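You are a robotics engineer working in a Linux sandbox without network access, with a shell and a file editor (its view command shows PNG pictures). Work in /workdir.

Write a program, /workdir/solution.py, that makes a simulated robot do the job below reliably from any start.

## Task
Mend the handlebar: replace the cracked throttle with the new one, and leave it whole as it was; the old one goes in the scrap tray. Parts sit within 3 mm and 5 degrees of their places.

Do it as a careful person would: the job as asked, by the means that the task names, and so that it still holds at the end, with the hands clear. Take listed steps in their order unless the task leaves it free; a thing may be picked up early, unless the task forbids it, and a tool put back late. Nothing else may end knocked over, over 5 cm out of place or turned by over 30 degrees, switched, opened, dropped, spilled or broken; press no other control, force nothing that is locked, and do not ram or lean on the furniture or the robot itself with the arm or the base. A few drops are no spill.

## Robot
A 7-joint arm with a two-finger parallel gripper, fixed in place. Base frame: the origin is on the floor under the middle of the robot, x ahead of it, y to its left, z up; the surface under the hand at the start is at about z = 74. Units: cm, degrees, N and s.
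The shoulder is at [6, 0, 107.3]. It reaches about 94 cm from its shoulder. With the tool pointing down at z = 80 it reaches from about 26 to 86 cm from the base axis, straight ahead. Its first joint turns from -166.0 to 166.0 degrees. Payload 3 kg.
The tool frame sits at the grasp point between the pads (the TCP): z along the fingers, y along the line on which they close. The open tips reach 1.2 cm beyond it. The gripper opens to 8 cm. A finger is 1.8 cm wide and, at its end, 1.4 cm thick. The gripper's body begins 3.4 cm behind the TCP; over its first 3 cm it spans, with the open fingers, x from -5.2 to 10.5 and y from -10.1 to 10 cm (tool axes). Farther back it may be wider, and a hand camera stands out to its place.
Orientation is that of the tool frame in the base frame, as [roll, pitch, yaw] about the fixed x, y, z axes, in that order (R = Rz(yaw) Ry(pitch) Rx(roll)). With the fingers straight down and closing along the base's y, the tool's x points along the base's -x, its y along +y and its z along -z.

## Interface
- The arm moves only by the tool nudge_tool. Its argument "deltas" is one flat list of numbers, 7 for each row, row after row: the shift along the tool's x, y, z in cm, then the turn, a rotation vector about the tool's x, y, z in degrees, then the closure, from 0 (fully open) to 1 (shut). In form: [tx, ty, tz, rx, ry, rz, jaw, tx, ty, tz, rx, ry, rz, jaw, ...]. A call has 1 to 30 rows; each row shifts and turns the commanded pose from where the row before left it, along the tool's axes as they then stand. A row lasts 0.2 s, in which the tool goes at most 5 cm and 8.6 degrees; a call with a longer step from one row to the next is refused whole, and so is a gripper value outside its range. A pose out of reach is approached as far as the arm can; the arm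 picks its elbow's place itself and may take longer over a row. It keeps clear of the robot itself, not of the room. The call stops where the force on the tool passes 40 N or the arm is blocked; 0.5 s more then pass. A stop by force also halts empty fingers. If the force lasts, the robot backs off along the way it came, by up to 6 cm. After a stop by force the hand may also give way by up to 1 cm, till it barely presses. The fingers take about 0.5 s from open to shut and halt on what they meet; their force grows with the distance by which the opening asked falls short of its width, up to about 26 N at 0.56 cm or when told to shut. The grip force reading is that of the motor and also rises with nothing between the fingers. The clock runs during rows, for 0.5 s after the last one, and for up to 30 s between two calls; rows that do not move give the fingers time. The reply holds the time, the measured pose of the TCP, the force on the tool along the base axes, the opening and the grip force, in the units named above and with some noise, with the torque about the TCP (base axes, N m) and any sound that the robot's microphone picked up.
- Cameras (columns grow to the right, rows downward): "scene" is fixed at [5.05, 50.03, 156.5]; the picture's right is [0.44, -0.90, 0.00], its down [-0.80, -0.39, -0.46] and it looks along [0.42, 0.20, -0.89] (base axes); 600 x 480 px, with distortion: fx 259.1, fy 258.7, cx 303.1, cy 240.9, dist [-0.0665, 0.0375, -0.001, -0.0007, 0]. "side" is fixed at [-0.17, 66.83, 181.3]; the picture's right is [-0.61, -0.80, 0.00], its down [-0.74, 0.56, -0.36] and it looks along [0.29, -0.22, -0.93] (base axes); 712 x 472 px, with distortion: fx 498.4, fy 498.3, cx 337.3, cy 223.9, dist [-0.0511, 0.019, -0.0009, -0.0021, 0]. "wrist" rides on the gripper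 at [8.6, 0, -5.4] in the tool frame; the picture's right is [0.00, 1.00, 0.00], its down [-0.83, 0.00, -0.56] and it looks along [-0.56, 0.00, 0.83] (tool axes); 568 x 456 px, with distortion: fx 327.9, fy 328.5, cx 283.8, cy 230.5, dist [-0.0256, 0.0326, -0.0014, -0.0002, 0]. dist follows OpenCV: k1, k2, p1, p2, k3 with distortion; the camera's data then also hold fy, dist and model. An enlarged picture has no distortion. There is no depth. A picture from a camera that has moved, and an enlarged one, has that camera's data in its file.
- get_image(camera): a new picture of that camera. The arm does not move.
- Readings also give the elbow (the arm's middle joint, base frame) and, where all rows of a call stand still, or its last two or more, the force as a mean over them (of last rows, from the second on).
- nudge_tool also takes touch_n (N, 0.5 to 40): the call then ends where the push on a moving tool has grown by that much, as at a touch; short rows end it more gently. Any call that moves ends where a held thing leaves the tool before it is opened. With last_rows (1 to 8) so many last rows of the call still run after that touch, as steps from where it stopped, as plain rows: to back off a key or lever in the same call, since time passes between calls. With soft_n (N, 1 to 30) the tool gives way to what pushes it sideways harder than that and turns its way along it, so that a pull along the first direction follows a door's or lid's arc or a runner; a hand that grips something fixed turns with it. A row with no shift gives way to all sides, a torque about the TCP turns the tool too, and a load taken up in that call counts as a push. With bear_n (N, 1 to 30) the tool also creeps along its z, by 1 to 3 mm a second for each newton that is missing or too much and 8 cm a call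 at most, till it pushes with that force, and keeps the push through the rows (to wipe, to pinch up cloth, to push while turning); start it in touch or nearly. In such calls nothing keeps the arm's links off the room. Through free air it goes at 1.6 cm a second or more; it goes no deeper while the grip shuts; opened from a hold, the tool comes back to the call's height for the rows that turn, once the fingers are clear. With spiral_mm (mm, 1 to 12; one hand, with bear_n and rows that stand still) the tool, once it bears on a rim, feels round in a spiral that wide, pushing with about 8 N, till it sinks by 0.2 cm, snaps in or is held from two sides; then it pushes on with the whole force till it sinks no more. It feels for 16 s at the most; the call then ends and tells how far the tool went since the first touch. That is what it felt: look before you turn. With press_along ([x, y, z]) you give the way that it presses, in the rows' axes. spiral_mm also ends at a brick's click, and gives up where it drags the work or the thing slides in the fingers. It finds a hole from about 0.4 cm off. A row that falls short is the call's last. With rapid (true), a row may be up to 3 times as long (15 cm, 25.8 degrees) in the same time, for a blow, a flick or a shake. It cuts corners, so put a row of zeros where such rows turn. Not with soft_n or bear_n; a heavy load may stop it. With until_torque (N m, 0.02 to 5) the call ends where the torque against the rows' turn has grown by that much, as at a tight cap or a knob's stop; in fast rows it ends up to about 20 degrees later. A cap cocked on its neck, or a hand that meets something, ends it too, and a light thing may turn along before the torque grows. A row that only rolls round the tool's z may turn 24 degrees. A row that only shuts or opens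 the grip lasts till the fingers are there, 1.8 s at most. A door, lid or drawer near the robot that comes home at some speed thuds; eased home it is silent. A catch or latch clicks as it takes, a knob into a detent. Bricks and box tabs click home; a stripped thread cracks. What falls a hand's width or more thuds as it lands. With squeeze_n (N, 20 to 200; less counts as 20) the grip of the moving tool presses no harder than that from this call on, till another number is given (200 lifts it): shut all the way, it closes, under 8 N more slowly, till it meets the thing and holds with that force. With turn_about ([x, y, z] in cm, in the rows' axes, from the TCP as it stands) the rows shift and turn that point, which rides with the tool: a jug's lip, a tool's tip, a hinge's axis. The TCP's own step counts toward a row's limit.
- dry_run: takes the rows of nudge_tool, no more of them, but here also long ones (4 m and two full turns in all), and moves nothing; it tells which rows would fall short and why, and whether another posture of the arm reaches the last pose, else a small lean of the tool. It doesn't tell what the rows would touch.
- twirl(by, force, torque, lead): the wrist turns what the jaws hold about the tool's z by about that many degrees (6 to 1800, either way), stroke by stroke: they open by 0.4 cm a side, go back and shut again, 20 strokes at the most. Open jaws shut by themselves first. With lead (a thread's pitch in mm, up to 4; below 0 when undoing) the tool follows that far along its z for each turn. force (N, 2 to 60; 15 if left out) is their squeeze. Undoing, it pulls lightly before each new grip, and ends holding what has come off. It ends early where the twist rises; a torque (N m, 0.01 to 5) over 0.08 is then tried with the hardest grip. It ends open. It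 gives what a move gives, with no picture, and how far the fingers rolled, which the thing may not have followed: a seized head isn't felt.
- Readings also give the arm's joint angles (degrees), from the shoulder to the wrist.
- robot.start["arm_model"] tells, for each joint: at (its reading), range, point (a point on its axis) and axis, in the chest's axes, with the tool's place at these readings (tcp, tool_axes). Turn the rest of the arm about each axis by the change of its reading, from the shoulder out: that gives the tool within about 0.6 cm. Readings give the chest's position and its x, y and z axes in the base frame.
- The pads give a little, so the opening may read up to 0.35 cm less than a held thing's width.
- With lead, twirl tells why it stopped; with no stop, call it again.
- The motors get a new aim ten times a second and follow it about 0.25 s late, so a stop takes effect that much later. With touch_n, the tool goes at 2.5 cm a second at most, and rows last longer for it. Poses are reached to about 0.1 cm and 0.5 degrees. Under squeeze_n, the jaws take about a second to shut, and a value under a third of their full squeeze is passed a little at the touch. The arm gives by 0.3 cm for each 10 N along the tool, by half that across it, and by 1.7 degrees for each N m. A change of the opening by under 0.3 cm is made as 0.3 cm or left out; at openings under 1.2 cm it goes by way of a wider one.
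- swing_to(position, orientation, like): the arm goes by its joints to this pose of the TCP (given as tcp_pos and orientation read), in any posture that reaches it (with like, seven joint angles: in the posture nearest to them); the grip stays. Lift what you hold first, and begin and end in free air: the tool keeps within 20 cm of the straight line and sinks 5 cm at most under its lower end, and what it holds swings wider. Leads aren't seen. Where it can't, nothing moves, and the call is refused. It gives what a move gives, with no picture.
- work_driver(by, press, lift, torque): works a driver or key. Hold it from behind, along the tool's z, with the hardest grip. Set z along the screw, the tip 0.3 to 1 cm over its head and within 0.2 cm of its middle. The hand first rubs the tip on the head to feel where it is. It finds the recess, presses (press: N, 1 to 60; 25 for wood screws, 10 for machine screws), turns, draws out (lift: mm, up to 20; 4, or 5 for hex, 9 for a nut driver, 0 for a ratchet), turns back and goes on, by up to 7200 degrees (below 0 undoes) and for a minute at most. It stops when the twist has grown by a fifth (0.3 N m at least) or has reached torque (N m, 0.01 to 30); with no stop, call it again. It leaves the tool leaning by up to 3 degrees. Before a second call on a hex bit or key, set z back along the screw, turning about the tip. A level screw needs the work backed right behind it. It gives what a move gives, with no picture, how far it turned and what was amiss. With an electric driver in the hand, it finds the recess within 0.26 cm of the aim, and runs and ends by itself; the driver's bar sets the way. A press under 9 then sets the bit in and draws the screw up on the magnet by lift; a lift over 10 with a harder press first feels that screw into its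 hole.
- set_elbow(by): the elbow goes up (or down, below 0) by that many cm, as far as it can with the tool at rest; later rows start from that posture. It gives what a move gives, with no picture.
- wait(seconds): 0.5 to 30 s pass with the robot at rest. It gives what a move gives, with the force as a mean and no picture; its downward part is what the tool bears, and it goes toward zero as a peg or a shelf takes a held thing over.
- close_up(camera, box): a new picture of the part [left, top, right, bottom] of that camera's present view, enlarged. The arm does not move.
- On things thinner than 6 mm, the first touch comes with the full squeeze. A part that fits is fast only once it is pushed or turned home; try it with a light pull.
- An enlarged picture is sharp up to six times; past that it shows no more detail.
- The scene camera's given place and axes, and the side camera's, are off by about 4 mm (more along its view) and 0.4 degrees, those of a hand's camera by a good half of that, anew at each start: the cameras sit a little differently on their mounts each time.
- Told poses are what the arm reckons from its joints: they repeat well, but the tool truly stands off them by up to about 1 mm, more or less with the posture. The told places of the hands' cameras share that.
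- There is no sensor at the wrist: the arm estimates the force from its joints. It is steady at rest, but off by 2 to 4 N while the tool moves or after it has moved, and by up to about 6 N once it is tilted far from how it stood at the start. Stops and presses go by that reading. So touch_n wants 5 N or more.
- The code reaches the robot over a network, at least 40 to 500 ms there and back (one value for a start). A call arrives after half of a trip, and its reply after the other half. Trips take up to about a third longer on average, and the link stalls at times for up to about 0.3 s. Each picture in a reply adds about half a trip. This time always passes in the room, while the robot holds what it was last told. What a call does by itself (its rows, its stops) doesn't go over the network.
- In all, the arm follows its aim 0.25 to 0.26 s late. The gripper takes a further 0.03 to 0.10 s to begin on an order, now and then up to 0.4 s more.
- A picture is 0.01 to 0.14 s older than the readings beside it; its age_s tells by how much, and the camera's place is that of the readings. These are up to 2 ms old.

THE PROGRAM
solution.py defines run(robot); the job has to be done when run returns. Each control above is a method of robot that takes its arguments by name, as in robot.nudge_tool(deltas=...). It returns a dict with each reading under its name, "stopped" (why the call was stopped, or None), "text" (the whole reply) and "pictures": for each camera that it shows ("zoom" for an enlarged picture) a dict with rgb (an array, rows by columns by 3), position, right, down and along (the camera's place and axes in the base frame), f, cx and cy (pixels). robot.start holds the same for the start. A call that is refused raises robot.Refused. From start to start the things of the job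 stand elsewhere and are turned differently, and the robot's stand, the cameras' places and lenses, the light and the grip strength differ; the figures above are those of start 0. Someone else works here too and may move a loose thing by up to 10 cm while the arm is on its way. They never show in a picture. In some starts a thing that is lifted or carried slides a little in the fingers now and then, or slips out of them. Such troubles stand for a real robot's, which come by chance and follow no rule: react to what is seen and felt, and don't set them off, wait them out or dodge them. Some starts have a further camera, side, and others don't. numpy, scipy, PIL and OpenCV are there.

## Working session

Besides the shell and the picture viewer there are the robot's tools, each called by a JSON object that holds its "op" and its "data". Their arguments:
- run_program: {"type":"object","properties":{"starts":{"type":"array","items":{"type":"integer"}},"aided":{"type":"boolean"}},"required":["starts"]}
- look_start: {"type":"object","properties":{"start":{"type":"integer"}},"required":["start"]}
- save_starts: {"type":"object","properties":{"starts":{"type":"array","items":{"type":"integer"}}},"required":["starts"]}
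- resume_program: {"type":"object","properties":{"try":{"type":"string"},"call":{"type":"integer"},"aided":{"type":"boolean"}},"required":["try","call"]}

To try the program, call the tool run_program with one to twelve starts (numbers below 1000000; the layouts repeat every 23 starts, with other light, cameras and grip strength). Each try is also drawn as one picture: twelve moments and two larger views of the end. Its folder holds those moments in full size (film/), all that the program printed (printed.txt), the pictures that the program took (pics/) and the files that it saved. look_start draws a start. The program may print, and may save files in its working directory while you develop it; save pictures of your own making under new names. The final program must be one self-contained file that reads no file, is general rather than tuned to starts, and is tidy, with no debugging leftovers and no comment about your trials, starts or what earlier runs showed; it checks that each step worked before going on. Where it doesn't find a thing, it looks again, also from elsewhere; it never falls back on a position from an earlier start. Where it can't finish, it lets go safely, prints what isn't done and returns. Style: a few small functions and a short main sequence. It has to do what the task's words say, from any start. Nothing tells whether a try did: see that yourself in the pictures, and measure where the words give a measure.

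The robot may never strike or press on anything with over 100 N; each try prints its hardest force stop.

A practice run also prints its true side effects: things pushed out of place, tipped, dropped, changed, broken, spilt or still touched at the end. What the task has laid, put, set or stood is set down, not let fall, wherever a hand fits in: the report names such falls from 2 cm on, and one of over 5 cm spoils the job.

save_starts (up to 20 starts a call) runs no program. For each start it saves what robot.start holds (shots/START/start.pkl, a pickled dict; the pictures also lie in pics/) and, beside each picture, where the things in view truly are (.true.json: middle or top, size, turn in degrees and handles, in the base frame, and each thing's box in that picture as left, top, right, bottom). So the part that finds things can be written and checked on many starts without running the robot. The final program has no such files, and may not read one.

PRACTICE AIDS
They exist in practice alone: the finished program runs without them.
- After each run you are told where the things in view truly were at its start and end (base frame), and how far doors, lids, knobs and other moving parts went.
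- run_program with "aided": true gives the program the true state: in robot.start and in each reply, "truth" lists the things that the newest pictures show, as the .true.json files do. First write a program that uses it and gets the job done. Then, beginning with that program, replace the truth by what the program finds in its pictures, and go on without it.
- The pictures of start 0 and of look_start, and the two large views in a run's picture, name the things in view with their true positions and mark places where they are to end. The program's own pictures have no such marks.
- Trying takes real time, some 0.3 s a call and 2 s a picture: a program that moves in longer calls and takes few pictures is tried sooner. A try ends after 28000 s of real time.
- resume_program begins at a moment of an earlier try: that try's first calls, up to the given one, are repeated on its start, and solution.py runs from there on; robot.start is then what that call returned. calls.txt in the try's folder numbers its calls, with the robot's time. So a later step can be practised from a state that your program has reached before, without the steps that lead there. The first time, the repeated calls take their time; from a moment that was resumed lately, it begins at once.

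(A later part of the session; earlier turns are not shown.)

{"op": "run_program", "data": {"starts": [51,52,53,54,55,56,57,58,59,60,61,62]}}

```text
start 51: the program ran to its end; ended at 405 s after 172 calls; force stops 0; side effects: none; picture: runs/037_start51/film.png
truly, at the start (base frame, cm): new throttle middle [54.9, 15.0, 77.3], turned -99.0 degrees; spacer collar middle [71.6, 5.9, 84.5], turned 0.0 degrees; half grip middle [71.6, 1.9, 84.5], turned 90.0 degrees; bar end cap middle [71.6, -1.7, 84.5], turned 90.0 degrees; cracked throttle middle [71.6, 9.8, 84.5], turned -90.0 degrees; scrap tray top [69.6, 14.9, 74.4], turned -116.0 degrees; parts rest middle [53.1, 3.8, 75.0], turned -99.0 degrees
truly, at the end (base frame, cm): new throttle middle [71.6, 9.8, 84.5], turned -180.0 degrees; spacer collar middle [71.6, 5.9, 84.5], turned -1.0 degrees; half grip middle [71.6, 1.9, 84.5], turned -180.0 degrees; bar end cap middle [71.6, -1.7, 84.5], turned 4.0 degrees; cracked throttle middle [70.2, 12.8, 76.5], turned -111.0 degrees; scrap tray top [69.6, 14.9, 74.4], turned -116.0 degrees; scrap tray middle [69.6, 14.9, 75.5], turned -116.0 degrees; parts rest middle [53.1, 3.8, 75.0], turned -99.0 degrees; leaflet middle [99.1, 13.0, 87.3], turned -91.0 degrees

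start 52: the program ran to its end; ended at 404 s after 180 calls; force stops 0; side effects: none; picture: runs/037_start52/film.png
truly, at the start (base frame, cm): new throttle middle [36.7, 46.2, 77.3], turned -29.0 degrees; spacer collar middle [46.5, 47.7, 84.5], turned 45.0 degrees; half grip middle [49.3, 44.9, 84.5], turned 135.0 degrees; bar end cap middle [51.8, 42.3, 84.5], turned 135.0 degrees; cracked throttle middle [43.7, 50.5, 84.5], turned -45.0 degrees; scrap tray top [19.2, 53.1, 74.4], turned -45.0 degrees; scrap tray middle [19.2, 53.1, 75.5], turned -45.0 degrees
truly, at the end (base frame, cm): new throttle middle [43.7, 50.5, 84.5], turned -135.0 degrees; spacer collar middle [46.5, 47.7, 84.5], turned 45.0 degrees; half grip middle [49.3, 44.9, 84.5], turned -135.0 degrees; bar end cap middle [51.8, 42.3, 84.5], turned 45.0 degrees; cracked throttle middle [19.5, 52.8, 76.5], turned 105.0 degrees; scrap tray top [19.2, 53.1, 74.4], turned -45.0 degrees; scrap tray middle [19.2, 53.1, 75.5], turned -45.0 degrees; parts rest middle [46.5, 40.7, 75.0], turned -29.0 degrees

start 53: the program ran to its end; ended at 453 s after 206 calls; force stops 0; side effects: none; picture: runs/037_start53/film.png
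truly, at the start (base frame, cm): new throttle middle [46.9, 44.9, 77.3], turned -46.0 degrees; spacer collar middle [57.1, 44.2, 84.5], turned 45.0 degrees; half grip middle [59.9, 41.3, 84.5], turned 135.0 degrees; bar end cap middle [62.5, 38.8, 84.5], turned 135.0 degrees; cracked throttle middle [54.3, 46.9, 84.5], turned -45.0 degrees; scrap tray top [29.8, 49.6, 74.4], turned -45.0 degrees; scrap tray middle [29.8, 49.6, 75.5], turned -45.0 degrees
truly, at the end (base frame, cm): new throttle middle [54.3, 47.0, 84.5], turned -135.0 degrees; spacer collar middle [57.1, 44.2, 84.5], turned 45.0 degrees; half grip middle [59.9, 41.4, 84.5], turned 45.0 degrees; bar end cap middle [62.5, 38.8, 84.5], turned 45.0 degrees; cracked throttle middle [29.5, 49.1, 76.5], turned 69.0 degrees; scrap tray top [29.8, 49.6, 74.4], turned -45.0 degrees; scrap tray middle [29.8, 49.6, 75.5], turned -45.0 degrees; parts rest middle [54.9, 36.8, 75.0], turned -46.0 degrees
Going over it again: stopped in row 22: the held thing left the tool; the commanded pose is now the measured one

start 54: the program ran to its end; ended at 556 s after 237 calls; force stops 0; side effects: none; picture: runs/037_start54/film.png
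truly, at the start (base frame, cm): new throttle middle [37.9, 35.7, 77.3], turned -40.0 degrees; spacer collar middle [57.1, 44.2, 84.5], turned 45.0 degrees; half grip middle [59.9, 41.3, 84.5], turned 135.0 degrees; bar end cap middle [62.5, 38.8, 84.5], turned 135.0 degrees; cracked throttle middle [54.3, 46.9, 84.5], turned -45.0 degrees; scrap tray top [47.9, 49.6, 74.4], turned -48.0 degrees; parts rest middle [46.6, 28.5, 75.0], turned -40.0 degrees; scrap tray middle [47.9, 49.6, 75.5], turned -48.0 degrees
truly, at the end (base frame, cm): new throttle middle [54.3, 47.0, 84.5], turned -135.0 degrees; spacer collar middle [57.1, 44.2, 84.5], turned 45.0 degrees; half grip middle [59.9, 41.4, 84.5], turned 45.0 degrees; bar end cap middle [62.5, 38.8, 84.5], turned -135.0 degrees; cracked throttle middle [50.3, 47.5, 76.5], turned 151.0 degrees; scrap tray top [47.9, 49.6, 74.4], turned -48.0 degrees; scrap tray middle [47.9, 49.6, 75.5], turned -48.0 degrees; parts rest middle [46.5, 28.4, 75.0], turned -40.0 degrees; leaflet middle [79.8, 60.5, 87.3], turned -48.0 degrees
Going over it again: stopped in row 7: the held thing left the tool; the commanded pose is now the measured one
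Going over it again: stopped in row 18: the held thing left the tool; the commanded pose is now the measured one
Going over it again: the spacer collar must be laid where the hand has more room

start 55: the program ran to its end; ended at 436 s after 169 calls; force stops 0; side effects: none; picture: runs/037_start55/film.png
truly, at the start (base frame, cm): new throttle middle [37.3, 17.5, 77.3], turned -41.0 degrees; spacer collar middle [53.6, 26.5, 84.5], turned 45.0 degrees; half grip middle [56.4, 23.6, 84.5], turned 135.0 degrees; bar end cap middle [58.9, 21.1, 84.5], turned 135.0 degrees; cracked throttle middle [50.8, 29.3, 84.5], turned -45.0 degrees; scrap tray top [53.6, 31.8, 74.4], turned 155.0 degrees; parts rest middle [45.9, 10.1, 75.0], turned -41.0 degrees; scrap tray middle [53.6, 31.8, 75.5], turned 155.0 degrees
truly, at the end (base frame, cm): new throttle middle [50.8, 29.3, 84.5], turned -135.0 degrees; spacer collar middle [53.5, 26.5, 84.5], turned -135.0 degrees; half grip middle [56.4, 23.7, 84.5], turned -135.0 degrees; bar end cap middle [58.9, 21.1, 84.5], turned 45.0 degrees; cracked throttle middle [53.7, 31.8, 76.5], turned 165.0 degrees; scrap tray top [53.6, 31.8, 74.4], turned 155.0 degrees; scrap tray middle [53.6, 31.8, 75.5], turned 155.0 degrees; parts rest middle [45.9, 10.0, 75.0], turned -41.0 degrees; leaflet middle [73.5, 45.5, 87.3], turned -47.0 degrees

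start 56: the program ran to its end; ended at 416 s after 181 calls; force stops 0; side effects: none; picture: runs/037_start56/film.png
truly, at the start (base frame, cm): new throttle middle [49.8, 39.7, 77.3], turned -28.0 degrees; spacer collar middle [60.6, 40.6, 84.5], turned 45.0 degrees; half grip middle [63.5, 37.8, 84.5], turned 135.0 degrees; bar end cap middle [66.0, 35.3, 84.5], turned 135.0 degrees; cracked throttle middle [57.9, 43.4, 84.5], turned -45.0 degrees; scrap tray top [33.3, 46.0, 74.4], turned -45.0 degrees; scrap tray middle [33.3, 46.0, 75.5], turned -45.0 degrees
truly, at the end (base frame, cm): new throttle middle [57.8, 43.4, 84.5], turned -135.0 degrees; spacer collar middle [60.6, 40.7, 84.5], turned 45.0 degrees; half grip middle [63.4, 37.8, 84.5], turned -135.0 degrees; bar end cap middle [66.0, 35.3, 84.5], turned -135.0 degrees; cracked throttle middle [33.7, 45.5, 76.5], turned 132.0 degrees; scrap tray top [33.3, 46.0, 74.4], turned -45.0 degrees; scrap tray middle [33.3, 46.0, 75.5], turned -45.0 degrees; parts rest middle [59.9, 34.6, 75.0], turned -27.0 degrees

start 57: the program ran to its end; ended at 434 s after 186 calls; force stops 0; side effects: none; picture: runs/037_start57/film.png
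truly, at the start (base frame, cm): new throttle middle [49.3, 40.4, 77.3], turned -47.0 degrees; spacer collar middle [60.6, 40.6, 84.5], turned 45.0 degrees; half grip middle [63.5, 37.8, 84.5], turned 135.0 degrees; bar end cap middle [66.0, 35.3, 84.5], turned 135.0 degrees; cracked throttle middle [57.9, 43.4, 84.5], turned -45.0 degrees; scrap tray top [33.3, 46.0, 74.4], turned -45.0 degrees; scrap tray middle [33.3, 46.0, 75.5], turned -45.0 degrees
truly, at the end (base frame, cm): new throttle middle [57.8, 43.4, 84.5], turned -135.0 degrees; spacer collar middle [60.6, 40.7, 84.5], turned -135.0 degrees; half grip middle [63.5, 37.8, 84.5], turned -135.0 degrees; bar end cap middle [66.0, 35.3, 84.5], turned 47.0 degrees; cracked throttle middle [33.0, 45.7, 76.5], turned 37.0 degrees; scrap tray top [33.3, 46.0, 74.4], turned -45.0 degrees; scrap tray middle [33.3, 46.0, 75.5], turned -45.0 degrees; parts rest middle [57.0, 32.1, 75.0], turned -47.0 degrees

start 58: the program ran to its end; ended at 385 s after 163 calls; force stops 0; side effects: none; picture: runs/037_start58/film.png
truly, at the start (base frame, cm): new throttle middle [34.6, 36.3, 77.3], turned -35.0 degrees; spacer collar middle [46.5, 40.6, 84.5], turned 45.0 degrees; half grip middle [49.3, 37.8, 84.5], turned 135.0 degrees; bar end cap middle [51.8, 35.3, 84.5], turned 135.0 degrees; cracked throttle middle [43.7, 43.4, 84.5], turned -45.0 degrees; scrap tray top [19.2, 46.0, 74.4], turned -45.0 degrees; scrap tray middle [19.2, 46.0, 75.5], turned -45.0 degrees
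truly, at the end (base frame, cm): new throttle middle [43.7, 43.4, 84.5], turned -135.0 degrees; spacer collar middle [46.5, 40.7, 84.5], turned 45.0 degrees; half grip middle [49.3, 37.8, 84.5], turned 45.0 degrees; bar end cap middle [51.8, 35.3, 84.5], turned 45.0 degrees; cracked throttle middle [19.2, 45.4, 76.5], turned 74.0 degrees; scrap tray top [19.2, 46.0, 74.4], turned -45.0 degrees; scrap tray middle [19.2, 46.0, 75.5], turned -45.0 degrees; parts rest middle [44.0, 29.9, 75.0], turned -35.0 degrees

start 59: the program ran to its end; ended at 370 s after 179 calls; force stops 0; side effects: none; picture: runs/037_start59/film.png
truly, at the start (base frame, cm): new throttle middle [38.5, 41.3, 77.3], turned -25.0 degrees; spacer collar middle [50.0, 44.2, 84.5], turned 45.0 degrees; half grip middle [52.9, 41.3, 84.5], turned 135.0 degrees; bar end cap middle [55.4, 38.8, 84.5], turned 135.0 degrees; cracked throttle middle [47.2, 46.9, 84.5], turned -45.0 degrees; scrap tray top [22.7, 49.6, 74.4], turned -45.0 degrees; scrap tray middle [22.7, 49.6, 75.5], turned -45.0 degrees; parts rest middle [48.8, 36.6, 75.0], turned -25.0 degrees
truly, at the end (base frame, cm): new throttle middle [47.2, 46.9, 84.5], turned 39.0 degrees; spacer collar middle [50.0, 44.2, 84.5], turned 45.0 degrees; half grip middle [52.8, 41.4, 84.5], turned -135.0 degrees; bar end cap middle [55.4, 38.8, 84.5], turned -135.0 degrees; cracked throttle middle [22.8, 49.0, 76.5], turned 90.0 degrees; scrap tray top [22.7, 49.6, 74.4], turned -45.0 degrees; scrap tray middle [22.7, 49.6, 75.5], turned -45.0 degrees; parts rest middle [48.7, 36.3, 75.0], turned -26.0 degrees

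start 60: the program ran to its end; ended at 394 s after 183 calls; force stops 0; side effects: none; picture: runs/037_start60/film.png
truly, at the start (base frame, cm): new throttle middle [18.1, 46.4, 77.3], turned -8.0 degrees; spacer collar middle [29.2, 56.6, 84.5], turned 90.0 degrees; half grip middle [33.2, 56.6, 84.5], turned 180.0 degrees; bar end cap middle [36.7, 56.6, 84.5], turned 180.0 degrees; cracked throttle middle [25.2, 56.6, 84.5], turned 0.0 degrees; scrap tray top [23.9, 60.2, 74.4], turned -25.0 degrees; parts rest middle [29.3, 44.8, 75.0], turned -8.0 degrees; scrap tray middle [23.9, 60.2, 75.5], turned -25.0 degrees
truly, at the end (base frame, cm): new throttle middle [25.2, 56.6, 84.5], turned 84.0 degrees; spacer collar middle [29.1, 56.6, 84.5], turned 90.0 degrees; half grip middle [33.1, 56.6, 84.5], turned 90.0 degrees; bar end cap middle [36.7, 56.6, 84.5], turned -90.0 degrees; cracked throttle middle [24.6, 61.4, 76.5], turned -47.0 degrees; scrap tray middle [23.9, 60.2, 75.5], turned -25.0 degrees; parts rest middle [29.3, 44.9, 75.0], turned -8.0 degrees; leaflet middle [24.7, 83.9, 87.3], turned 8.0 degrees

start 61: the program ran to its end; ended at 406 s after 171 calls; force stops 0; side effects: none; picture: runs/037_start61/film.png
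truly, at the start (base frame, cm): new throttle middle [35.5, 37.8, 77.3], turned -36.0 degrees; spacer collar middle [50.0, 44.2, 84.5], turned 45.0 degrees; half grip middle [52.9, 41.3, 84.5], turned 135.0 degrees; bar end cap middle [55.4, 38.8, 84.5], turned 135.0 degrees; cracked throttle middle [47.2, 46.9, 84.5], turned -45.0 degrees; scrap tray top [22.7, 49.6, 74.4], turned -45.0 degrees; scrap tray middle [22.7, 49.6, 75.5], turned -45.0 degrees
truly, at the end (base frame, cm): new throttle middle [47.2, 47.0, 84.5], turned -135.0 degrees; spacer collar middle [50.0, 44.2, 84.5], turned -135.0 degrees; half grip middle [52.8, 41.3, 84.5], turned 45.0 degrees; bar end cap middle [55.4, 38.8, 84.5], turned 45.0 degrees; cracked throttle middle [22.3, 48.7, 76.5], turned 62.0 degrees; scrap tray top [22.7, 49.6, 74.4], turned -45.0 degrees; scrap tray middle [22.7, 49.6, 75.5], turned -45.0 degrees; parts rest middle [44.6, 31.0, 75.0], turned -36.0 degrees

start 62: the program ran to its end; ended at 453 s after 187 calls; force stops 0; side effects: none; picture: runs/037_start62/film.png
truly, at the start (base frame, cm): new throttle middle [62.4, 8.2, 77.3], turned -81.0 degrees; spacer collar middle [66.6, 5.9, 84.5], turned 0.0 degrees; half grip middle [66.6, 1.8, 84.5], turned 90.0 degrees; bar end cap middle [66.6, -1.7, 84.5], turned 90.0 degrees; cracked throttle middle [66.6, 9.8, 84.5], turned -90.0 degrees; scrap tray top [51.1, 29.0, 74.4], turned -90.0 degrees; scrap tray middle [51.1, 29.0, 75.5], turned -90.0 degrees
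truly, at the end (base frame, cm): new throttle middle [66.6, 9.8, 84.5], turned 180.0 degrees; spacer collar middle [66.6, 5.9, 84.5], turned 180.0 degrees; half grip middle [66.6, 1.9, 84.5], turned 0.0 degrees; bar end cap middle [66.6, -1.7, 84.5], turned 180.0 degrees; cracked throttle middle [50.4, 28.9, 76.5], turned 9.0 degrees; scrap tray top [51.1, 29.0, 74.4], turned -90.0 degrees; scrap tray middle [51.1, 29.0, 75.5], turned -90.0 degrees; parts rest middle [64.4, -3.0, 75.0], turned -81.0 degrees
Going over it again: stopped in row 8: the held thing left the tool; the commanded pose is now the measured one
```

View /workdir/runs/037_start54/film.png

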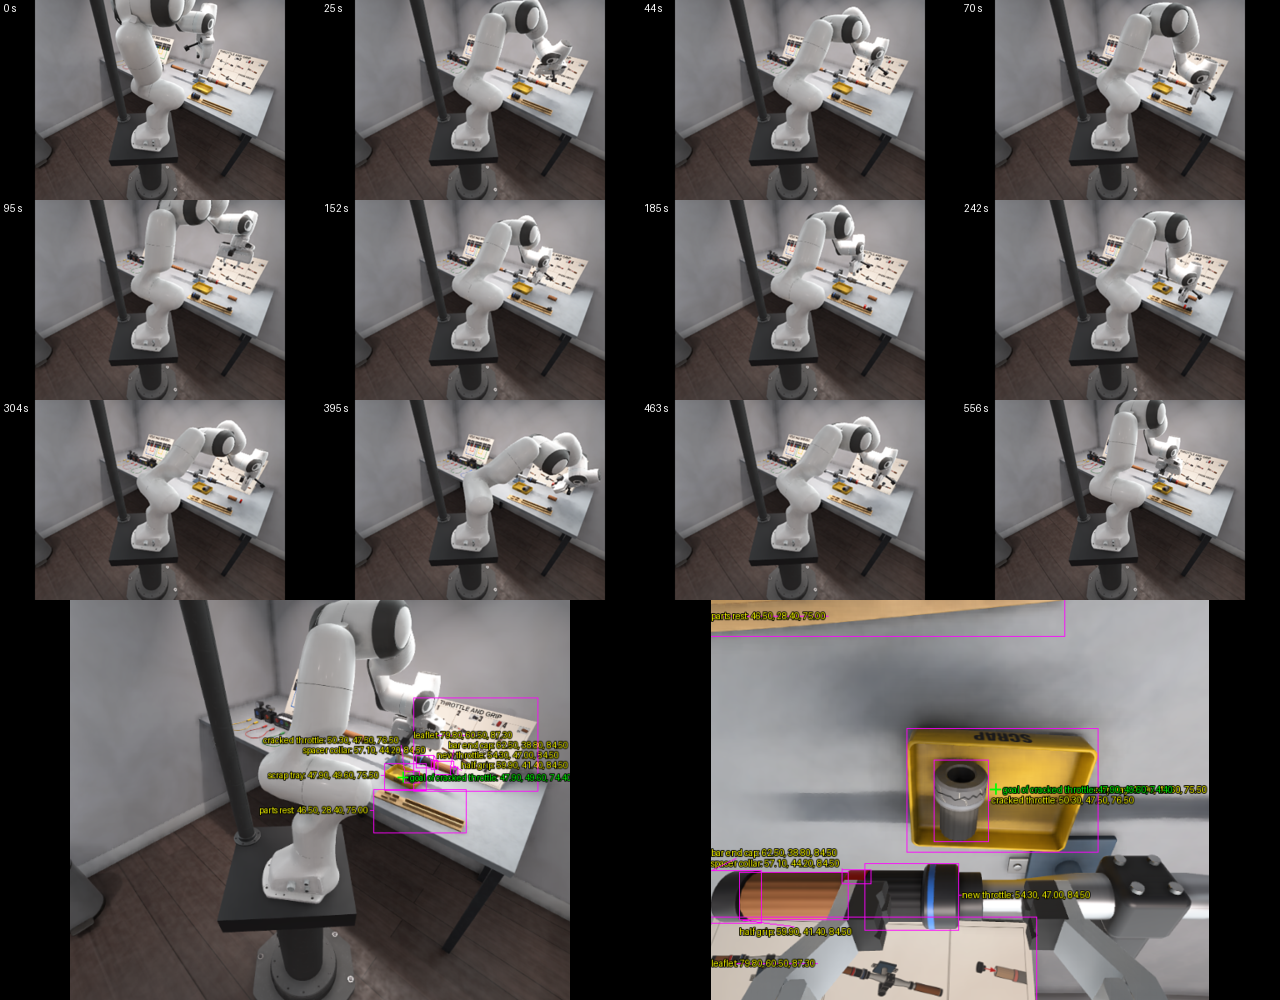

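```bash
cd /workdir && ls runs/037_start54 runs/037_start54/film; for s in 53 54 62; do echo == $s; grep -n -i "left the tool\|heard\|thud" runs/037_start$s/calls.txt | cut -c1-220 | head -20; done; head -5 runs/037_start54/calls.txt | cut -c1-250
```

```text
runs/037_start54:
calls.txt
film
film.png
pics
printed.txt
solution.py

runs/037_start54/film:
00_0s.png
01_25s.png
02_44s.png
03_70s.png
04_95s.png
05_152s.png
06_185s.png
07_242s.png
08_304s.png
09_395s.png
10_463s.png
11_556s.png
== 53
== 54
== 62
1 0.8 s nudge_tool
2 3.1 s nudge_tool
3 3.3 s get_image
4 5.5 s nudge_tool
5 5.6 s get_image
```

{"op": "run_program", "data": {"starts": [63,64,65,66,67,68,69,70,71,72,73,74]}}

```text
start 63: the program ran to its end; ended at 427 s after 177 calls; force stops 0; side effects: none; picture: runs/038_start63/film.png
truly, at the start (base frame, cm): new throttle middle [51.2, 30.9, 77.3], turned -51.0 degrees; spacer collar middle [64.2, 44.2, 84.5], turned 45.0 degrees; half grip middle [67.0, 41.3, 84.5], turned 135.0 degrees; bar end cap middle [69.5, 38.8, 84.5], turned 135.0 degrees; cracked throttle middle [61.4, 46.9, 84.5], turned -45.0 degrees; scrap tray top [36.8, 49.6, 74.4], turned -45.0 degrees
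truly, at the end (base frame, cm): new throttle middle [61.4, 47.0, 84.5], turned 45.0 degrees; spacer collar middle [64.1, 44.2, 84.5], turned -135.0 degrees; half grip middle [67.0, 41.3, 84.5], turned -135.0 degrees; bar end cap middle [69.5, 38.8, 84.5], turned 45.0 degrees; cracked throttle middle [37.5, 49.4, 76.5], turned -115.0 degrees; scrap tray top [36.8, 49.6, 74.4], turned -45.0 degrees; scrap tray middle [36.8, 49.6, 75.5], turned -45.0 degrees; parts rest middle [58.3, 22.0, 75.0], turned -51.0 degrees

start 64: the program ran to its end; ended at 408 s after 169 calls; force stops 0; side effects: none; picture: runs/038_start64/film.png
truly, at the start (base frame, cm): new throttle middle [39.1, 31.4, 77.3], turned -57.0 degrees; spacer collar middle [46.5, 40.6, 84.5], turned 45.0 degrees; half grip middle [49.3, 37.8, 84.5], turned 135.0 degrees; bar end cap middle [51.8, 35.3, 84.5], turned 135.0 degrees; cracked throttle middle [43.7, 43.4, 84.5], turned -45.0 degrees; scrap tray top [19.2, 46.0, 74.4], turned -45.0 degrees; scrap tray middle [19.2, 46.0, 75.5], turned -45.0 degrees; parts rest middle [45.3, 22.0, 75.0], turned -57.0 degrees
truly, at the end (base frame, cm): new throttle middle [43.7, 43.4, 84.5], turned -135.0 degrees; spacer collar middle [46.5, 40.7, 84.5], turned -135.0 degrees; half grip middle [49.3, 37.8, 84.5], turned 45.0 degrees; bar end cap middle [51.8, 35.3, 84.5], turned -136.0 degrees; cracked throttle middle [19.3, 45.6, 76.5], turned 107.0 degrees; scrap tray top [19.2, 46.0, 74.4], turned -45.0 degrees; scrap tray middle [19.2, 46.0, 75.5], turned -45.0 degrees; parts rest middle [45.3, 22.0, 75.0], turned -57.0 degrees

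start 65: the program ran to its end; ended at 394 s after 170 calls; force stops 0; side effects: none; picture: runs/038_start65/film.png
truly, at the start (base frame, cm): new throttle middle [56.8, -6.7, 77.3], turned -94.0 degrees; spacer collar middle [71.6, -9.1, 84.5], turned 0.0 degrees; half grip middle [71.6, -13.1, 84.5], turned 90.0 degrees; bar end cap middle [71.6, -16.7, 84.5], turned 90.0 degrees; cracked throttle middle [71.6, -5.2, 84.5], turned -90.0 degrees; scrap tray top [56.1, 14.0, 74.4], turned -90.0 degrees; parts rest middle [56.0, -17.9, 75.0], turned -94.0 degrees
truly, at the end (base frame, cm): new throttle middle [71.6, -5.2, 84.5], turned -1.0 degrees; spacer collar middle [71.6, -9.1, 84.5], turned 0.0 degrees; half grip middle [71.6, -13.1, 84.5], turned 0.0 degrees; bar end cap middle [71.6, -16.7, 84.5], turned 0.0 degrees; cracked throttle middle [56.2, 13.4, 76.5], turned 84.0 degrees; scrap tray top [56.1, 14.0, 74.4], turned -90.0 degrees; scrap tray middle [56.1, 14.0, 75.5], turned -90.0 degrees; parts rest middle [56.2, -18.0, 75.0], turned -94.0 degrees

start 66: the program ran to its end; ended at 388 s after 179 calls; force stops 0; side effects: none; picture: runs/038_start66/film.png
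truly, at the start (base frame, cm): new throttle middle [57.2, 34.4, 77.3], turned -42.0 degrees; spacer collar middle [64.2, 44.2, 84.5], turned 45.0 degrees; half grip middle [67.0, 41.3, 84.5], turned 135.0 degrees; bar end cap middle [69.5, 38.8, 84.5], turned 135.0 degrees; cracked throttle middle [61.4, 46.9, 84.5], turned -45.0 degrees; scrap tray top [36.8, 49.6, 74.4], turned -45.0 degrees; scrap tray middle [36.8, 49.6, 75.5], turned -45.0 degrees
truly, at the end (base frame, cm): new throttle middle [61.4, 47.0, 84.5], turned -134.0 degrees; spacer collar middle [64.1, 44.2, 84.5], turned 45.0 degrees; half grip middle [67.0, 41.4, 84.5], turned 45.0 degrees; bar end cap middle [69.5, 38.8, 84.5], turned 45.0 degrees; cracked throttle middle [36.7, 49.0, 76.5], turned 126.0 degrees; scrap tray top [36.8, 49.6, 74.4], turned -45.0 degrees; scrap tray middle [36.8, 49.6, 75.5], turned -45.0 degrees; parts rest middle [65.7, 26.9, 75.0], turned -42.0 degrees

start 67: the program ran to its end; ended at 390 s after 173 calls; force stops 0; side effects: none; picture: runs/038_start67/film.png
truly, at the start (base frame, cm): new throttle middle [40.9, 31.2, 77.3], turned -35.0 degrees; spacer collar middle [57.1, 44.2, 84.5], turned 45.0 degrees; half grip middle [59.9, 41.3, 84.5], turned 135.0 degrees; bar end cap middle [62.5, 38.8, 84.5], turned 135.0 degrees; cracked throttle middle [54.3, 46.9, 84.5], turned -45.0 degrees; scrap tray top [29.8, 49.6, 74.4], turned -45.0 degrees; scrap tray middle [29.8, 49.6, 75.5], turned -45.0 degrees
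truly, at the end (base frame, cm): new throttle middle [54.3, 46.9, 84.5], turned -135.0 degrees; spacer collar middle [57.1, 44.2, 84.5], turned 45.0 degrees; half grip middle [59.9, 41.4, 84.5], turned -135.0 degrees; bar end cap middle [62.5, 38.8, 84.5], turned -135.0 degrees; cracked throttle middle [29.8, 49.0, 76.5], turned 68.0 degrees; scrap tray top [29.8, 49.6, 74.4], turned -45.0 degrees; scrap tray middle [29.8, 49.6, 75.5], turned -45.0 degrees; parts rest middle [50.3, 24.8, 75.0], turned -34.0 degrees

start 68: the program ran to its end; ended at 409 s after 187 calls; force stops 0; side effects: none; picture: runs/038_start68/film.png
truly, at the start (base frame, cm): new throttle middle [69.0, -9.0, 77.3], turned -105.0 degrees; spacer collar middle [76.6, -9.1, 84.5], turned 0.0 degrees; half grip middle [76.6, -13.1, 84.5], turned 90.0 degrees; bar end cap middle [76.6, -16.7, 84.5], turned 90.0 degrees; cracked throttle middle [76.6, -5.2, 84.5], turned -90.0 degrees; scrap tray top [61.1, 14.0, 74.4], turned -90.0 degrees; parts rest middle [66.1, -19.9, 75.0], turned -105.0 degrees
truly, at the end (base frame, cm): new throttle middle [76.6, -5.2, 84.5], turned 180.0 degrees; spacer collar middle [76.6, -9.1, 84.5], turned 0.0 degrees; half grip middle [76.6, -13.1, 84.5], turned 180.0 degrees; bar end cap middle [76.6, -16.7, 84.5], turned 0.0 degrees; cracked throttle middle [60.1, 13.5, 76.5], turned 25.0 degrees; scrap tray top [61.1, 14.0, 74.4], turned -90.0 degrees; scrap tray middle [61.1, 14.0, 75.5], turned -90.0 degrees; parts rest middle [66.2, -19.9, 75.0], turned -104.0 degrees

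start 69: the program ran to its end; ended at 394 s after 180 calls; force stops 0; side effects: none; picture: runs/038_start69/film.png
truly, at the start (base frame, cm): new throttle middle [37.6, 42.0, 77.3], turned -29.0 degrees; spacer collar middle [46.5, 47.7, 84.5], turned 45.0 degrees; half grip middle [49.3, 44.9, 84.5], turned 135.0 degrees; bar end cap middle [51.8, 42.3, 84.5], turned 135.0 degrees; cracked throttle middle [43.7, 50.5, 84.5], turned -45.0 degrees; scrap tray top [19.2, 53.1, 74.4], turned -45.0 degrees; parts rest middle [47.5, 36.4, 75.0], turned -29.0 degrees
truly, at the end (base frame, cm): new throttle middle [43.7, 50.5, 84.5], turned -135.0 degrees; spacer collar middle [46.5, 47.7, 84.5], turned -135.0 degrees; half grip middle [49.3, 44.9, 84.5], turned -135.0 degrees; bar end cap middle [51.8, 42.3, 84.5], turned 45.0 degrees; cracked throttle middle [18.9, 52.0, 76.5], turned 63.0 degrees; scrap tray top [19.2, 53.1, 74.4], turned -45.0 degrees; scrap tray middle [19.2, 53.1, 75.5], turned -45.0 degrees; parts rest middle [47.6, 36.6, 75.0], turned -29.0 degrees

start 70: the program ran to its end; ended at 435 s after 171 calls; force stops 0; side effects: none; picture: runs/038_start70/film.png
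truly, at the start (base frame, cm): new throttle middle [48.9, -31.3, 77.3], turned -128.0 degrees; spacer collar middle [51.2, -50.0, 84.5], turned -45.0 degrees; half grip middle [48.4, -52.9, 84.5], turned 45.0 degrees; bar end cap middle [45.9, -55.4, 84.5], turned 45.0 degrees; cracked throttle middle [54.0, -47.2, 84.5], turned -135.0 degrees; scrap tray top [59.7, -48.8, 74.4], turned -72.0 degrees; parts rest middle [41.9, -40.1, 75.0], turned -128.0 degrees
truly, at the end (base frame, cm): new throttle middle [54.0, -47.2, 84.5], turned 135.0 degrees; spacer collar middle [51.3, -50.0, 84.5], turned 135.0 degrees; half grip middle [48.4, -52.8, 84.5], turned 135.0 degrees; bar end cap middle [45.9, -55.4, 84.5], turned 135.0 degrees; cracked throttle middle [60.6, -51.8, 76.5], turned 87.0 degrees; scrap tray middle [59.7, -48.8, 75.5], turned -72.0 degrees; parts rest middle [41.7, -40.0, 75.0], turned -128.0 degrees; leaflet middle [71.1, -71.4, 87.3], turned -136.0 degrees

start 71: the program ran to its end; ended at 376 s after 168 calls; force stops 0; side effects: none; picture: runs/038_start71/film.png
truly, at the start (base frame, cm): new throttle middle [45.9, 16.9, 77.3], turned -65.0 degrees; spacer collar middle [53.6, 26.5, 84.5], turned 45.0 degrees; half grip middle [56.4, 23.6, 84.5], turned 135.0 degrees; bar end cap middle [58.9, 21.1, 84.5], turned 135.0 degrees; cracked throttle middle [50.8, 29.3, 84.5], turned -45.0 degrees; scrap tray top [52.7, 32.7, 74.4], turned 101.0 degrees
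truly, at the end (base frame, cm): new throttle middle [50.8, 29.3, 84.5], turned 44.0 degrees; spacer collar middle [53.5, 26.5, 84.5], turned 45.0 degrees; half grip middle [56.4, 23.7, 84.5], turned 45.0 degrees; bar end cap middle [58.9, 21.1, 84.5], turned 45.0 degrees; cracked throttle middle [53.4, 33.0, 76.5], turned 164.0 degrees; scrap tray top [52.8, 32.7, 74.4], turned 101.0 degrees; scrap tray middle [52.8, 32.7, 75.5], turned 101.0 degrees; parts rest middle [50.6, 6.6, 75.0], turned -66.0 degrees; leaflet middle [77.7, 46.0, 87.3], turned -45.0 degrees

start 72: the program ran to its end; ended at 436 s after 190 calls; force stops 0; side effects: none; picture: runs/038_start72/film.png
truly, at the start (base frame, cm): new throttle middle [59.1, 37.4, 77.3], turned -37.0 degrees; spacer collar middle [64.2, 44.2, 84.5], turned 45.0 degrees; half grip middle [67.0, 41.3, 84.5], turned 135.0 degrees; bar end cap middle [69.5, 38.8, 84.5], turned 135.0 degrees; cracked throttle middle [61.4, 46.9, 84.5], turned -45.0 degrees; scrap tray top [36.8, 49.6, 74.4], turned -45.0 degrees; scrap tray middle [36.8, 49.6, 75.5], turned -45.0 degrees
truly, at the end (base frame, cm): new throttle middle [61.4, 47.0, 84.5], turned 45.0 degrees; spacer collar middle [64.1, 44.2, 84.5], turned 45.0 degrees; half grip middle [67.0, 41.4, 84.5], turned 45.0 degrees; bar end cap middle [69.5, 38.8, 84.5], turned 45.0 degrees; cracked throttle middle [37.1, 49.3, 76.5], turned -165.0 degrees; scrap tray top [36.8, 49.6, 74.4], turned -45.0 degrees; scrap tray middle [36.8, 49.6, 75.5], turned -45.0 degrees; parts rest middle [68.3, 30.7, 75.0], turned -37.0 degrees

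start 73: the program ran to its end; ended at 442 s after 184 calls; force stops 0; side effects: none; picture: runs/038_start73/film.png
truly, at the start (base frame, cm): new throttle middle [51.5, -41.4, 77.3], turned -122.0 degrees; spacer collar middle [54.8, -53.6, 84.5], turned -45.0 degrees; half grip middle [51.9, -56.4, 84.5], turned 45.0 degrees; bar end cap middle [49.4, -58.9, 84.5], turned 45.0 degrees; cracked throttle middle [57.5, -50.8, 84.5], turned -135.0 degrees; scrap tray top [60.2, -26.2, 74.4], turned -135.0 degrees; scrap tray middle [60.2, -26.2, 75.5], turned -135.0 degrees; parts rest middle [45.5, -50.9, 75.0], turned -122.0 degrees
truly, at the end (base frame, cm): new throttle middle [57.5, -50.8, 84.5], turned -45.0 degrees; spacer collar middle [54.8, -53.5, 84.5], turned 135.0 degrees; half grip middle [51.9, -56.4, 84.5], turned -45.0 degrees; bar end cap middle [49.4, -58.9, 84.5], turned -45.0 degrees; cracked throttle middle [60.0, -26.9, 76.5], turned 104.0 degrees; scrap tray top [60.2, -26.2, 74.4], turned -135.0 degrees; scrap tray middle [60.2, -26.2, 75.5], turned -135.0 degrees; parts rest middle [45.6, -51.0, 75.0], turned -122.0 degrees

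start 74: the program ran to its end; ended at 488 s after 185 calls; force stops 0; side effects: none; picture: runs/038_start74/film.png
truly, at the start (base frame, cm): new throttle middle [54.9, 15.0, 77.3], turned -99.0 degrees; spacer collar middle [71.6, 5.9, 84.5], turned 0.0 degrees; half grip middle [71.6, 1.9, 84.5], turned 90.0 degrees; bar end cap middle [71.6, -1.7, 84.5], turned 90.0 degrees; cracked throttle middle [71.6, 9.8, 84.5], turned -90.0 degrees; scrap tray top [69.6, 14.9, 74.4], turned -116.0 degrees; parts rest middle [53.1, 3.8, 75.0], turned -99.0 degrees
truly, at the end (base frame, cm): new throttle middle [71.6, 9.8, 84.5], turned -1.0 degrees; spacer collar middle [71.6, 5.9, 84.5], turned 0.0 degrees; half grip middle [71.6, 1.9, 84.5], turned 0.0 degrees; bar end cap middle [71.6, -1.7, 84.5], turned 0.0 degrees; cracked throttle middle [70.3, 12.9, 76.5], turned -108.0 degrees; scrap tray top [69.7, 14.9, 74.4], turned -116.0 degrees; scrap tray middle [69.7, 14.9, 75.5], turned -116.0 degrees; parts rest middle [53.3, 3.8, 75.0], turned -99.0 degrees; leaflet middle [99.1, 13.0, 87.3], turned -91.0 degrees
Going over it again: the cracked throttle is not where it was
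```

{"op": "run_program", "data": {"starts": [75,76,77,78,79,80,81,82,83,84,85,86]}}

```text
start 75: the program ran to its end; ended at 397 s after 182 calls; force stops 0; side effects: none; picture: runs/039_start75/film.png
truly, at the start (base frame, cm): new throttle middle [36.7, 46.2, 77.3], turned -29.0 degrees; spacer collar middle [46.5, 47.7, 84.5], turned 45.0 degrees; half grip middle [49.3, 44.9, 84.5], turned 135.0 degrees; bar end cap middle [51.8, 42.3, 84.5], turned 135.0 degrees; cracked throttle middle [43.7, 50.5, 84.5], turned -45.0 degrees; scrap tray top [19.2, 53.1, 74.4], turned -45.0 degrees; scrap tray middle [19.2, 53.1, 75.5], turned -45.0 degrees
truly, at the end (base frame, cm): new throttle middle [43.7, 50.5, 84.5], turned -135.0 degrees; spacer collar middle [46.5, 47.7, 84.5], turned 45.0 degrees; half grip middle [49.3, 44.9, 84.5], turned 45.0 degrees; bar end cap middle [51.8, 42.3, 84.5], turned 45.0 degrees; cracked throttle middle [19.5, 52.5, 76.5], turned 82.0 degrees; scrap tray top [19.2, 53.1, 74.4], turned -45.0 degrees; scrap tray middle [19.2, 53.1, 75.5], turned -45.0 degrees; parts rest middle [46.6, 40.9, 75.0], turned -29.0 degrees

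start 76: the program ran to its end; ended at 396 s after 184 calls; force stops 0; side effects: none; picture: runs/039_start76/film.png
truly, at the start (base frame, cm): new throttle middle [46.9, 44.9, 77.3], turned -46.0 degrees; spacer collar middle [57.1, 44.2, 84.5], turned 45.0 degrees; half grip middle [59.9, 41.3, 84.5], turned 135.0 degrees; bar end cap middle [62.5, 38.8, 84.5], turned 135.0 degrees; cracked throttle middle [54.3, 46.9, 84.5], turned -45.0 degrees; scrap tray top [29.8, 49.6, 74.4], turned -45.0 degrees; parts rest middle [54.8, 36.8, 75.0], turned -46.0 degrees
truly, at the end (base frame, cm): new throttle middle [54.3, 46.9, 84.5], turned -135.0 degrees; spacer collar middle [57.1, 44.2, 84.5], turned 45.0 degrees; half grip middle [59.9, 41.3, 84.5], turned -136.0 degrees; bar end cap middle [62.5, 38.8, 84.5], turned 46.0 degrees; cracked throttle middle [29.2, 49.5, 76.5], turned -17.0 degrees; scrap tray top [29.8, 49.6, 74.4], turned -45.0 degrees; scrap tray middle [29.8, 49.6, 75.5], turned -45.0 degrees; parts rest middle [54.8, 37.0, 75.0], turned -45.0 degrees

start 77: the program ran to its end; ended at 479 s after 188 calls; force stops 0; side effects: none; picture: runs/039_start77/film.png
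truly, at the start (base frame, cm): new throttle middle [37.9, 35.7, 77.3], turned -40.0 degrees; spacer collar middle [57.1, 44.2, 84.5], turned 45.0 degrees; half grip middle [59.9, 41.3, 84.5], turned 135.0 degrees; bar end cap middle [62.5, 38.8, 84.5], turned 135.0 degrees; cracked throttle middle [54.3, 46.9, 84.5], turned -45.0 degrees; scrap tray top [47.9, 49.6, 74.4], turned -48.0 degrees; parts rest middle [46.6, 28.5, 75.0], turned -40.0 degrees
truly, at the end (base frame, cm): new throttle middle [54.3, 46.9, 84.5], turned 45.0 degrees; spacer collar middle [57.1, 44.2, 84.5], turned -135.0 degrees; half grip middle [59.9, 41.3, 84.5], turned -135.0 degrees; bar end cap middle [62.5, 38.8, 84.5], turned -135.0 degrees; cracked throttle middle [51.2, 48.3, 76.5], turned 144.0 degrees; scrap tray top [47.9, 49.6, 74.4], turned -48.0 degrees; scrap tray middle [47.9, 49.6, 75.5], turned -48.0 degrees; parts rest middle [46.5, 28.3, 75.0], turned -40.0 degrees; leaflet middle [79.8, 60.5, 87.3], turned -48.0 degrees
Going over it again: the cracked throttle is not where it was

start 78: the program ran to its end; ended at 383 s after 170 calls; force stops 0; side effects: none; picture: runs/039_start78/film.png
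truly, at the start (base frame, cm): new throttle middle [37.3, 17.5, 77.3], turned -41.0 degrees; spacer collar middle [53.6, 26.5, 84.5], turned 45.0 degrees; half grip middle [56.4, 23.6, 84.5], turned 135.0 degrees; bar end cap middle [58.9, 21.1, 84.5], turned 135.0 degrees; cracked throttle middle [50.8, 29.3, 84.5], turned -45.0 degrees; scrap tray top [53.6, 31.8, 74.4], turned 155.0 degrees; blue plug middle [3.2, 66.3, 74.6], turned -45.0 degrees
truly, at the end (base frame, cm): new throttle middle [50.8, 29.3, 84.5], turned 45.0 degrees; spacer collar middle [53.5, 26.5, 84.5], turned 45.0 degrees; half grip middle [56.4, 23.7, 84.5], turned 45.0 degrees; bar end cap middle [58.9, 21.1, 84.5], turned 45.0 degrees; cracked throttle middle [53.9, 32.0, 76.5], turned 165.0 degrees; scrap tray top [53.6, 31.8, 74.4], turned 155.0 degrees; scrap tray middle [53.6, 31.8, 75.5], turned 155.0 degrees; parts rest middle [46.1, 10.3, 75.0], turned -40.0 degrees; leaflet middle [73.5, 45.5, 87.3], turned -47.0 degrees

start 79: the program ran to its end; ended at 369 s after 180 calls; force stops 0; side effects: none; picture: runs/039_start79/film.png
truly, at the start (base frame, cm): new throttle middle [49.8, 39.7, 77.3], turned -28.0 degrees; spacer collar middle [60.6, 40.6, 84.5], turned 45.0 degrees; half grip middle [63.5, 37.8, 84.5], turned 135.0 degrees; bar end cap middle [66.0, 35.3, 84.5], turned 135.0 degrees; cracked throttle middle [57.9, 43.4, 84.5], turned -45.0 degrees; scrap tray top [33.3, 46.0, 74.4], turned -45.0 degrees; scrap tray middle [33.3, 46.0, 75.5], turned -45.0 degrees; parts rest middle [59.8, 34.5, 75.0], turned -28.0 degrees
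truly, at the end (base frame, cm): new throttle middle [57.8, 43.4, 84.5], turned -135.0 degrees; spacer collar middle [60.6, 40.7, 84.5], turned 45.0 degrees; half grip middle [63.4, 37.8, 84.5], turned 45.0 degrees; bar end cap middle [66.0, 35.3, 84.5], turned 45.0 degrees; cracked throttle middle [32.9, 45.4, 76.5], turned 43.0 degrees; scrap tray top [33.3, 46.0, 74.4], turned -45.0 degrees; scrap tray middle [33.3, 46.0, 75.5], turned -45.0 degrees; parts rest middle [59.8, 34.6, 75.0], turned -27.0 degrees

start 80: the program ran to its end; ended at 422 s after 188 calls; force stops 0; side effects: none; picture: runs/039_start80/film.png
truly, at the start (base frame, cm): new throttle middle [49.3, 40.4, 77.3], turned -47.0 degrees; spacer collar middle [60.6, 40.6, 84.5], turned 45.0 degrees; half grip middle [63.5, 37.8, 84.5], turned 135.0 degrees; bar end cap middle [66.0, 35.3, 84.5], turned 135.0 degrees; cracked throttle middle [57.9, 43.4, 84.5], turned -45.0 degrees; scrap tray top [33.3, 46.0, 74.4], turned -45.0 degrees
truly, at the end (base frame, cm): new throttle middle [57.8, 43.4, 84.5], turned 44.0 degrees; spacer collar middle [60.6, 40.6, 84.5], turned 45.0 degrees; half grip middle [63.5, 37.8, 84.5], turned -135.0 degrees; bar end cap middle [66.0, 35.3, 84.5], turned 45.0 degrees; cracked throttle middle [33.6, 46.0, 76.5], turned 177.0 degrees; scrap tray top [33.3, 46.0, 74.4], turned -45.0 degrees; scrap tray middle [33.3, 46.0, 75.5], turned -45.0 degrees; parts rest middle [57.1, 32.2, 75.0], turned -47.0 degrees

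start 81: the program ran to its end; ended at 394 s after 166 calls; force stops 0; side effects: none; picture: runs/039_start81/film.png
truly, at the start (base frame, cm): new throttle middle [34.6, 36.3, 77.3], turned -35.0 degrees; spacer collar middle [46.5, 40.6, 84.5], turned 45.0 degrees; half grip middle [49.3, 37.8, 84.5], turned 135.0 degrees; bar end cap middle [51.8, 35.3, 84.5], turned 135.0 degrees; cracked throttle middle [43.7, 43.4, 84.5], turned -45.0 degrees; scrap tray top [19.2, 46.0, 74.4], turned -45.0 degrees; parts rest middle [43.9, 29.8, 75.0], turned -35.0 degrees
truly, at the end (base frame, cm): new throttle middle [43.7, 43.4, 84.5], turned -135.0 degrees; spacer collar middle [46.5, 40.7, 84.5], turned -135.0 degrees; half grip middle [49.3, 37.8, 84.5], turned -135.0 degrees; bar end cap middle [51.8, 35.3, 84.5], turned -136.0 degrees; cracked throttle middle [19.0, 45.2, 76.5], turned 95.0 degrees; scrap tray top [19.2, 46.0, 74.4], turned -45.0 degrees; scrap tray middle [19.2, 46.0, 75.5], turned -45.0 degrees; parts rest middle [44.0, 29.9, 75.0], turned -35.0 degrees

start 82: the program ran to its end; ended at 422 s after 182 calls; force stops 0; side effects: none; picture: runs/039_start82/film.png
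truly, at the start (base frame, cm): new throttle middle [38.5, 41.3, 77.3], turned -25.0 degrees; spacer collar middle [50.0, 44.2, 84.5], turned 45.0 degrees; half grip middle [52.9, 41.3, 84.5], turned 135.0 degrees; bar end cap middle [55.4, 38.8, 84.5], turned 135.0 degrees; cracked throttle middle [47.2, 46.9, 84.5], turned -45.0 degrees; scrap tray top [22.7, 49.6, 74.4], turned -45.0 degrees; parts rest middle [48.8, 36.6, 75.0], turned -25.0 degrees
truly, at the end (base frame, cm): new throttle middle [47.2, 46.9, 84.5], turned -135.0 degrees; spacer collar middle [50.0, 44.2, 84.5], turned -135.0 degrees; half grip middle [52.8, 41.3, 84.5], turned 45.0 degrees; bar end cap middle [55.4, 38.8, 84.5], turned 45.0 degrees; cracked throttle middle [22.6, 49.0, 76.5], turned 101.0 degrees; scrap tray top [22.7, 49.6, 74.4], turned -45.0 degrees; scrap tray middle [22.7, 49.6, 75.5], turned -45.0 degrees; parts rest middle [48.9, 36.7, 75.0], turned -24.0 degrees

start 83: the program ran to its end; ended at 594 s after 284 calls; force stops 0; side effects: none; picture: runs/039_start83/film.png
truly, at the start (base frame, cm): new throttle middle [18.1, 46.4, 77.3], turned -8.0 degrees; spacer collar middle [29.2, 56.6, 84.5], turned 90.0 degrees; half grip middle [33.2, 56.6, 84.5], turned 180.0 degrees; bar end cap middle [36.7, 56.6, 84.5], turned 180.0 degrees; cracked throttle middle [25.2, 56.6, 84.5], turned 0.0 degrees; scrap tray top [23.9, 60.2, 74.4], turned -25.0 degrees; parts rest middle [29.3, 44.8, 75.0], turned -8.0 degrees; scrap tray middle [23.9, 60.2, 75.5], turned -25.0 degrees
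truly, at the end (base frame, cm): new throttle middle [25.2, 56.6, 84.5], turned -90.0 degrees; spacer collar middle [29.1, 56.6, 84.5], turned 84.0 degrees; half grip middle [33.2, 56.6, 84.5], turned 90.0 degrees; bar end cap middle [44.7, 41.4, 75.4], turned -12.0 degrees; cracked throttle middle [24.2, 60.5, 76.5], turned 90.0 degrees; scrap tray top [23.9, 61.7, 74.4], turned -17.0 degrees
Going over it again: stopped in row 5: the held thing left the tool; the commanded pose is now the measured one
Going over it again: the half grip has missed the bar
Going over it again: the half grip is not where it was
Going over it again: the bar end cap is not where it was
Going over it again: the arm fell short of its goal
Going over it again: the arm fell short of its goal
Going over it again: the arm fell short of its goal
Going over it again: the arm fell short of its goal
Going over it again: the arm fell short of its goal
Going over it again: the arm fell short of its goal
Going over it again: the arm fell short of its goal
Going over it again: the arm fell short of its goal
Going over it again: the arm fell short of its goal
Going over it again: the arm fell short of its goal
Going over it again: the arm fell short of its goal
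Going over it again: the arm fell short of its goal
Going over it again: the arm fell short of its goal
Stopped: the bar end cap could not be put in its seat. Not done: bar end cap in its seat
In drawing back: the arm fell short of its goal
In drawing back: the arm fell short of its goal
In drawing back: the arm fell short of its goal

start 84: the program ran to its end; ended at 427 s after 173 calls; force stops 0; side effects: none; picture: runs/039_start84/film.png
truly, at the start (base frame, cm): new throttle middle [35.5, 37.8, 77.3], turned -36.0 degrees; spacer collar middle [50.0, 44.2, 84.5], turned 45.0 degrees; half grip middle [52.9, 41.3, 84.5], turned 135.0 degrees; bar end cap middle [55.4, 38.8, 84.5], turned 135.0 degrees; cracked throttle middle [47.2, 46.9, 84.5], turned -45.0 degrees; scrap tray top [22.7, 49.6, 74.4], turned -45.0 degrees; parts rest middle [44.7, 31.1, 75.0], turned -36.0 degrees
truly, at the end (base frame, cm): new throttle middle [47.2, 47.0, 84.5], turned -135.0 degrees; spacer collar middle [50.0, 44.2, 84.5], turned -135.0 degrees; half grip middle [52.8, 41.3, 84.5], turned -135.0 degrees; bar end cap middle [55.4, 38.8, 84.5], turned 45.0 degrees; cracked throttle middle [22.6, 49.2, 76.5], turned 68.0 degrees; scrap tray top [22.7, 49.6, 74.4], turned -45.0 degrees; scrap tray middle [22.7, 49.6, 75.5], turned -45.0 degrees; parts rest middle [44.7, 31.1, 75.0], turned -35.0 degrees

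start 85: the program ran to its end; ended at 394 s after 181 calls; force stops 0; side effects: none; picture: runs/039_start85/film.png
truly, at the start (base frame, cm): new throttle middle [62.4, 8.2, 77.3], turned -81.0 degrees; spacer collar middle [66.6, 5.9, 84.5], turned 0.0 degrees; half grip middle [66.6, 1.8, 84.5], turned 90.0 degrees; bar end cap middle [66.6, -1.7, 84.5], turned 90.0 degrees; cracked throttle middle [66.6, 9.8, 84.5], turned -90.0 degrees; scrap tray top [51.1, 29.0, 74.4], turned -90.0 degrees; parts rest middle [64.3, -3.0, 75.0], turned -81.0 degrees; scrap tray middle [51.1, 29.0, 75.5], turned -90.0 degrees
truly, at the end (base frame, cm): new throttle middle [66.6, 9.8, 84.5], turned -180.0 degrees; spacer collar middle [66.6, 5.9, 84.5], turned 180.0 degrees; half grip middle [66.6, 1.9, 84.5], turned 0.0 degrees; bar end cap middle [66.6, -1.7, 84.5], turned 0.0 degrees; cracked throttle middle [50.7, 28.3, 76.5], turned 20.0 degrees; scrap tray top [51.1, 29.0, 74.4], turned -90.0 degrees; scrap tray middle [51.1, 29.0, 75.5], turned -90.0 degrees; parts rest middle [64.4, -2.9, 75.0], turned -80.0 degrees

start 86: the program ran to its end; ended at 410 s after 175 calls; force stops 0; side effects: none; picture: runs/039_start86/film.png
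truly, at the start (base frame, cm): new throttle middle [51.2, 30.9, 77.3], turned -51.0 degrees; spacer collar middle [64.2, 44.2, 84.5], turned 45.0 degrees; half grip middle [67.0, 41.3, 84.5], turned 135.0 degrees; bar end cap middle [69.5, 38.8, 84.5], turned 135.0 degrees; cracked throttle middle [61.4, 46.9, 84.5], turned -45.0 degrees; scrap tray top [36.8, 49.6, 74.4], turned -45.0 degrees; parts rest middle [58.4, 22.1, 75.0], turned -51.0 degrees
truly, at the end (base frame, cm): new throttle middle [61.4, 47.0, 84.5], turned 45.0 degrees; spacer collar middle [64.1, 44.2, 84.5], turned -135.0 degrees; half grip middle [67.0, 41.3, 84.5], turned 45.0 degrees; bar end cap middle [69.5, 38.8, 84.5], turned -135.0 degrees; cracked throttle middle [37.2, 49.1, 76.5], turned -172.0 degrees; scrap tray top [36.8, 49.6, 74.4], turned -45.0 degrees; scrap tray middle [36.8, 49.6, 75.5], turned -45.0 degrees; parts rest middle [58.2, 22.0, 75.0], turned -51.0 degrees
```

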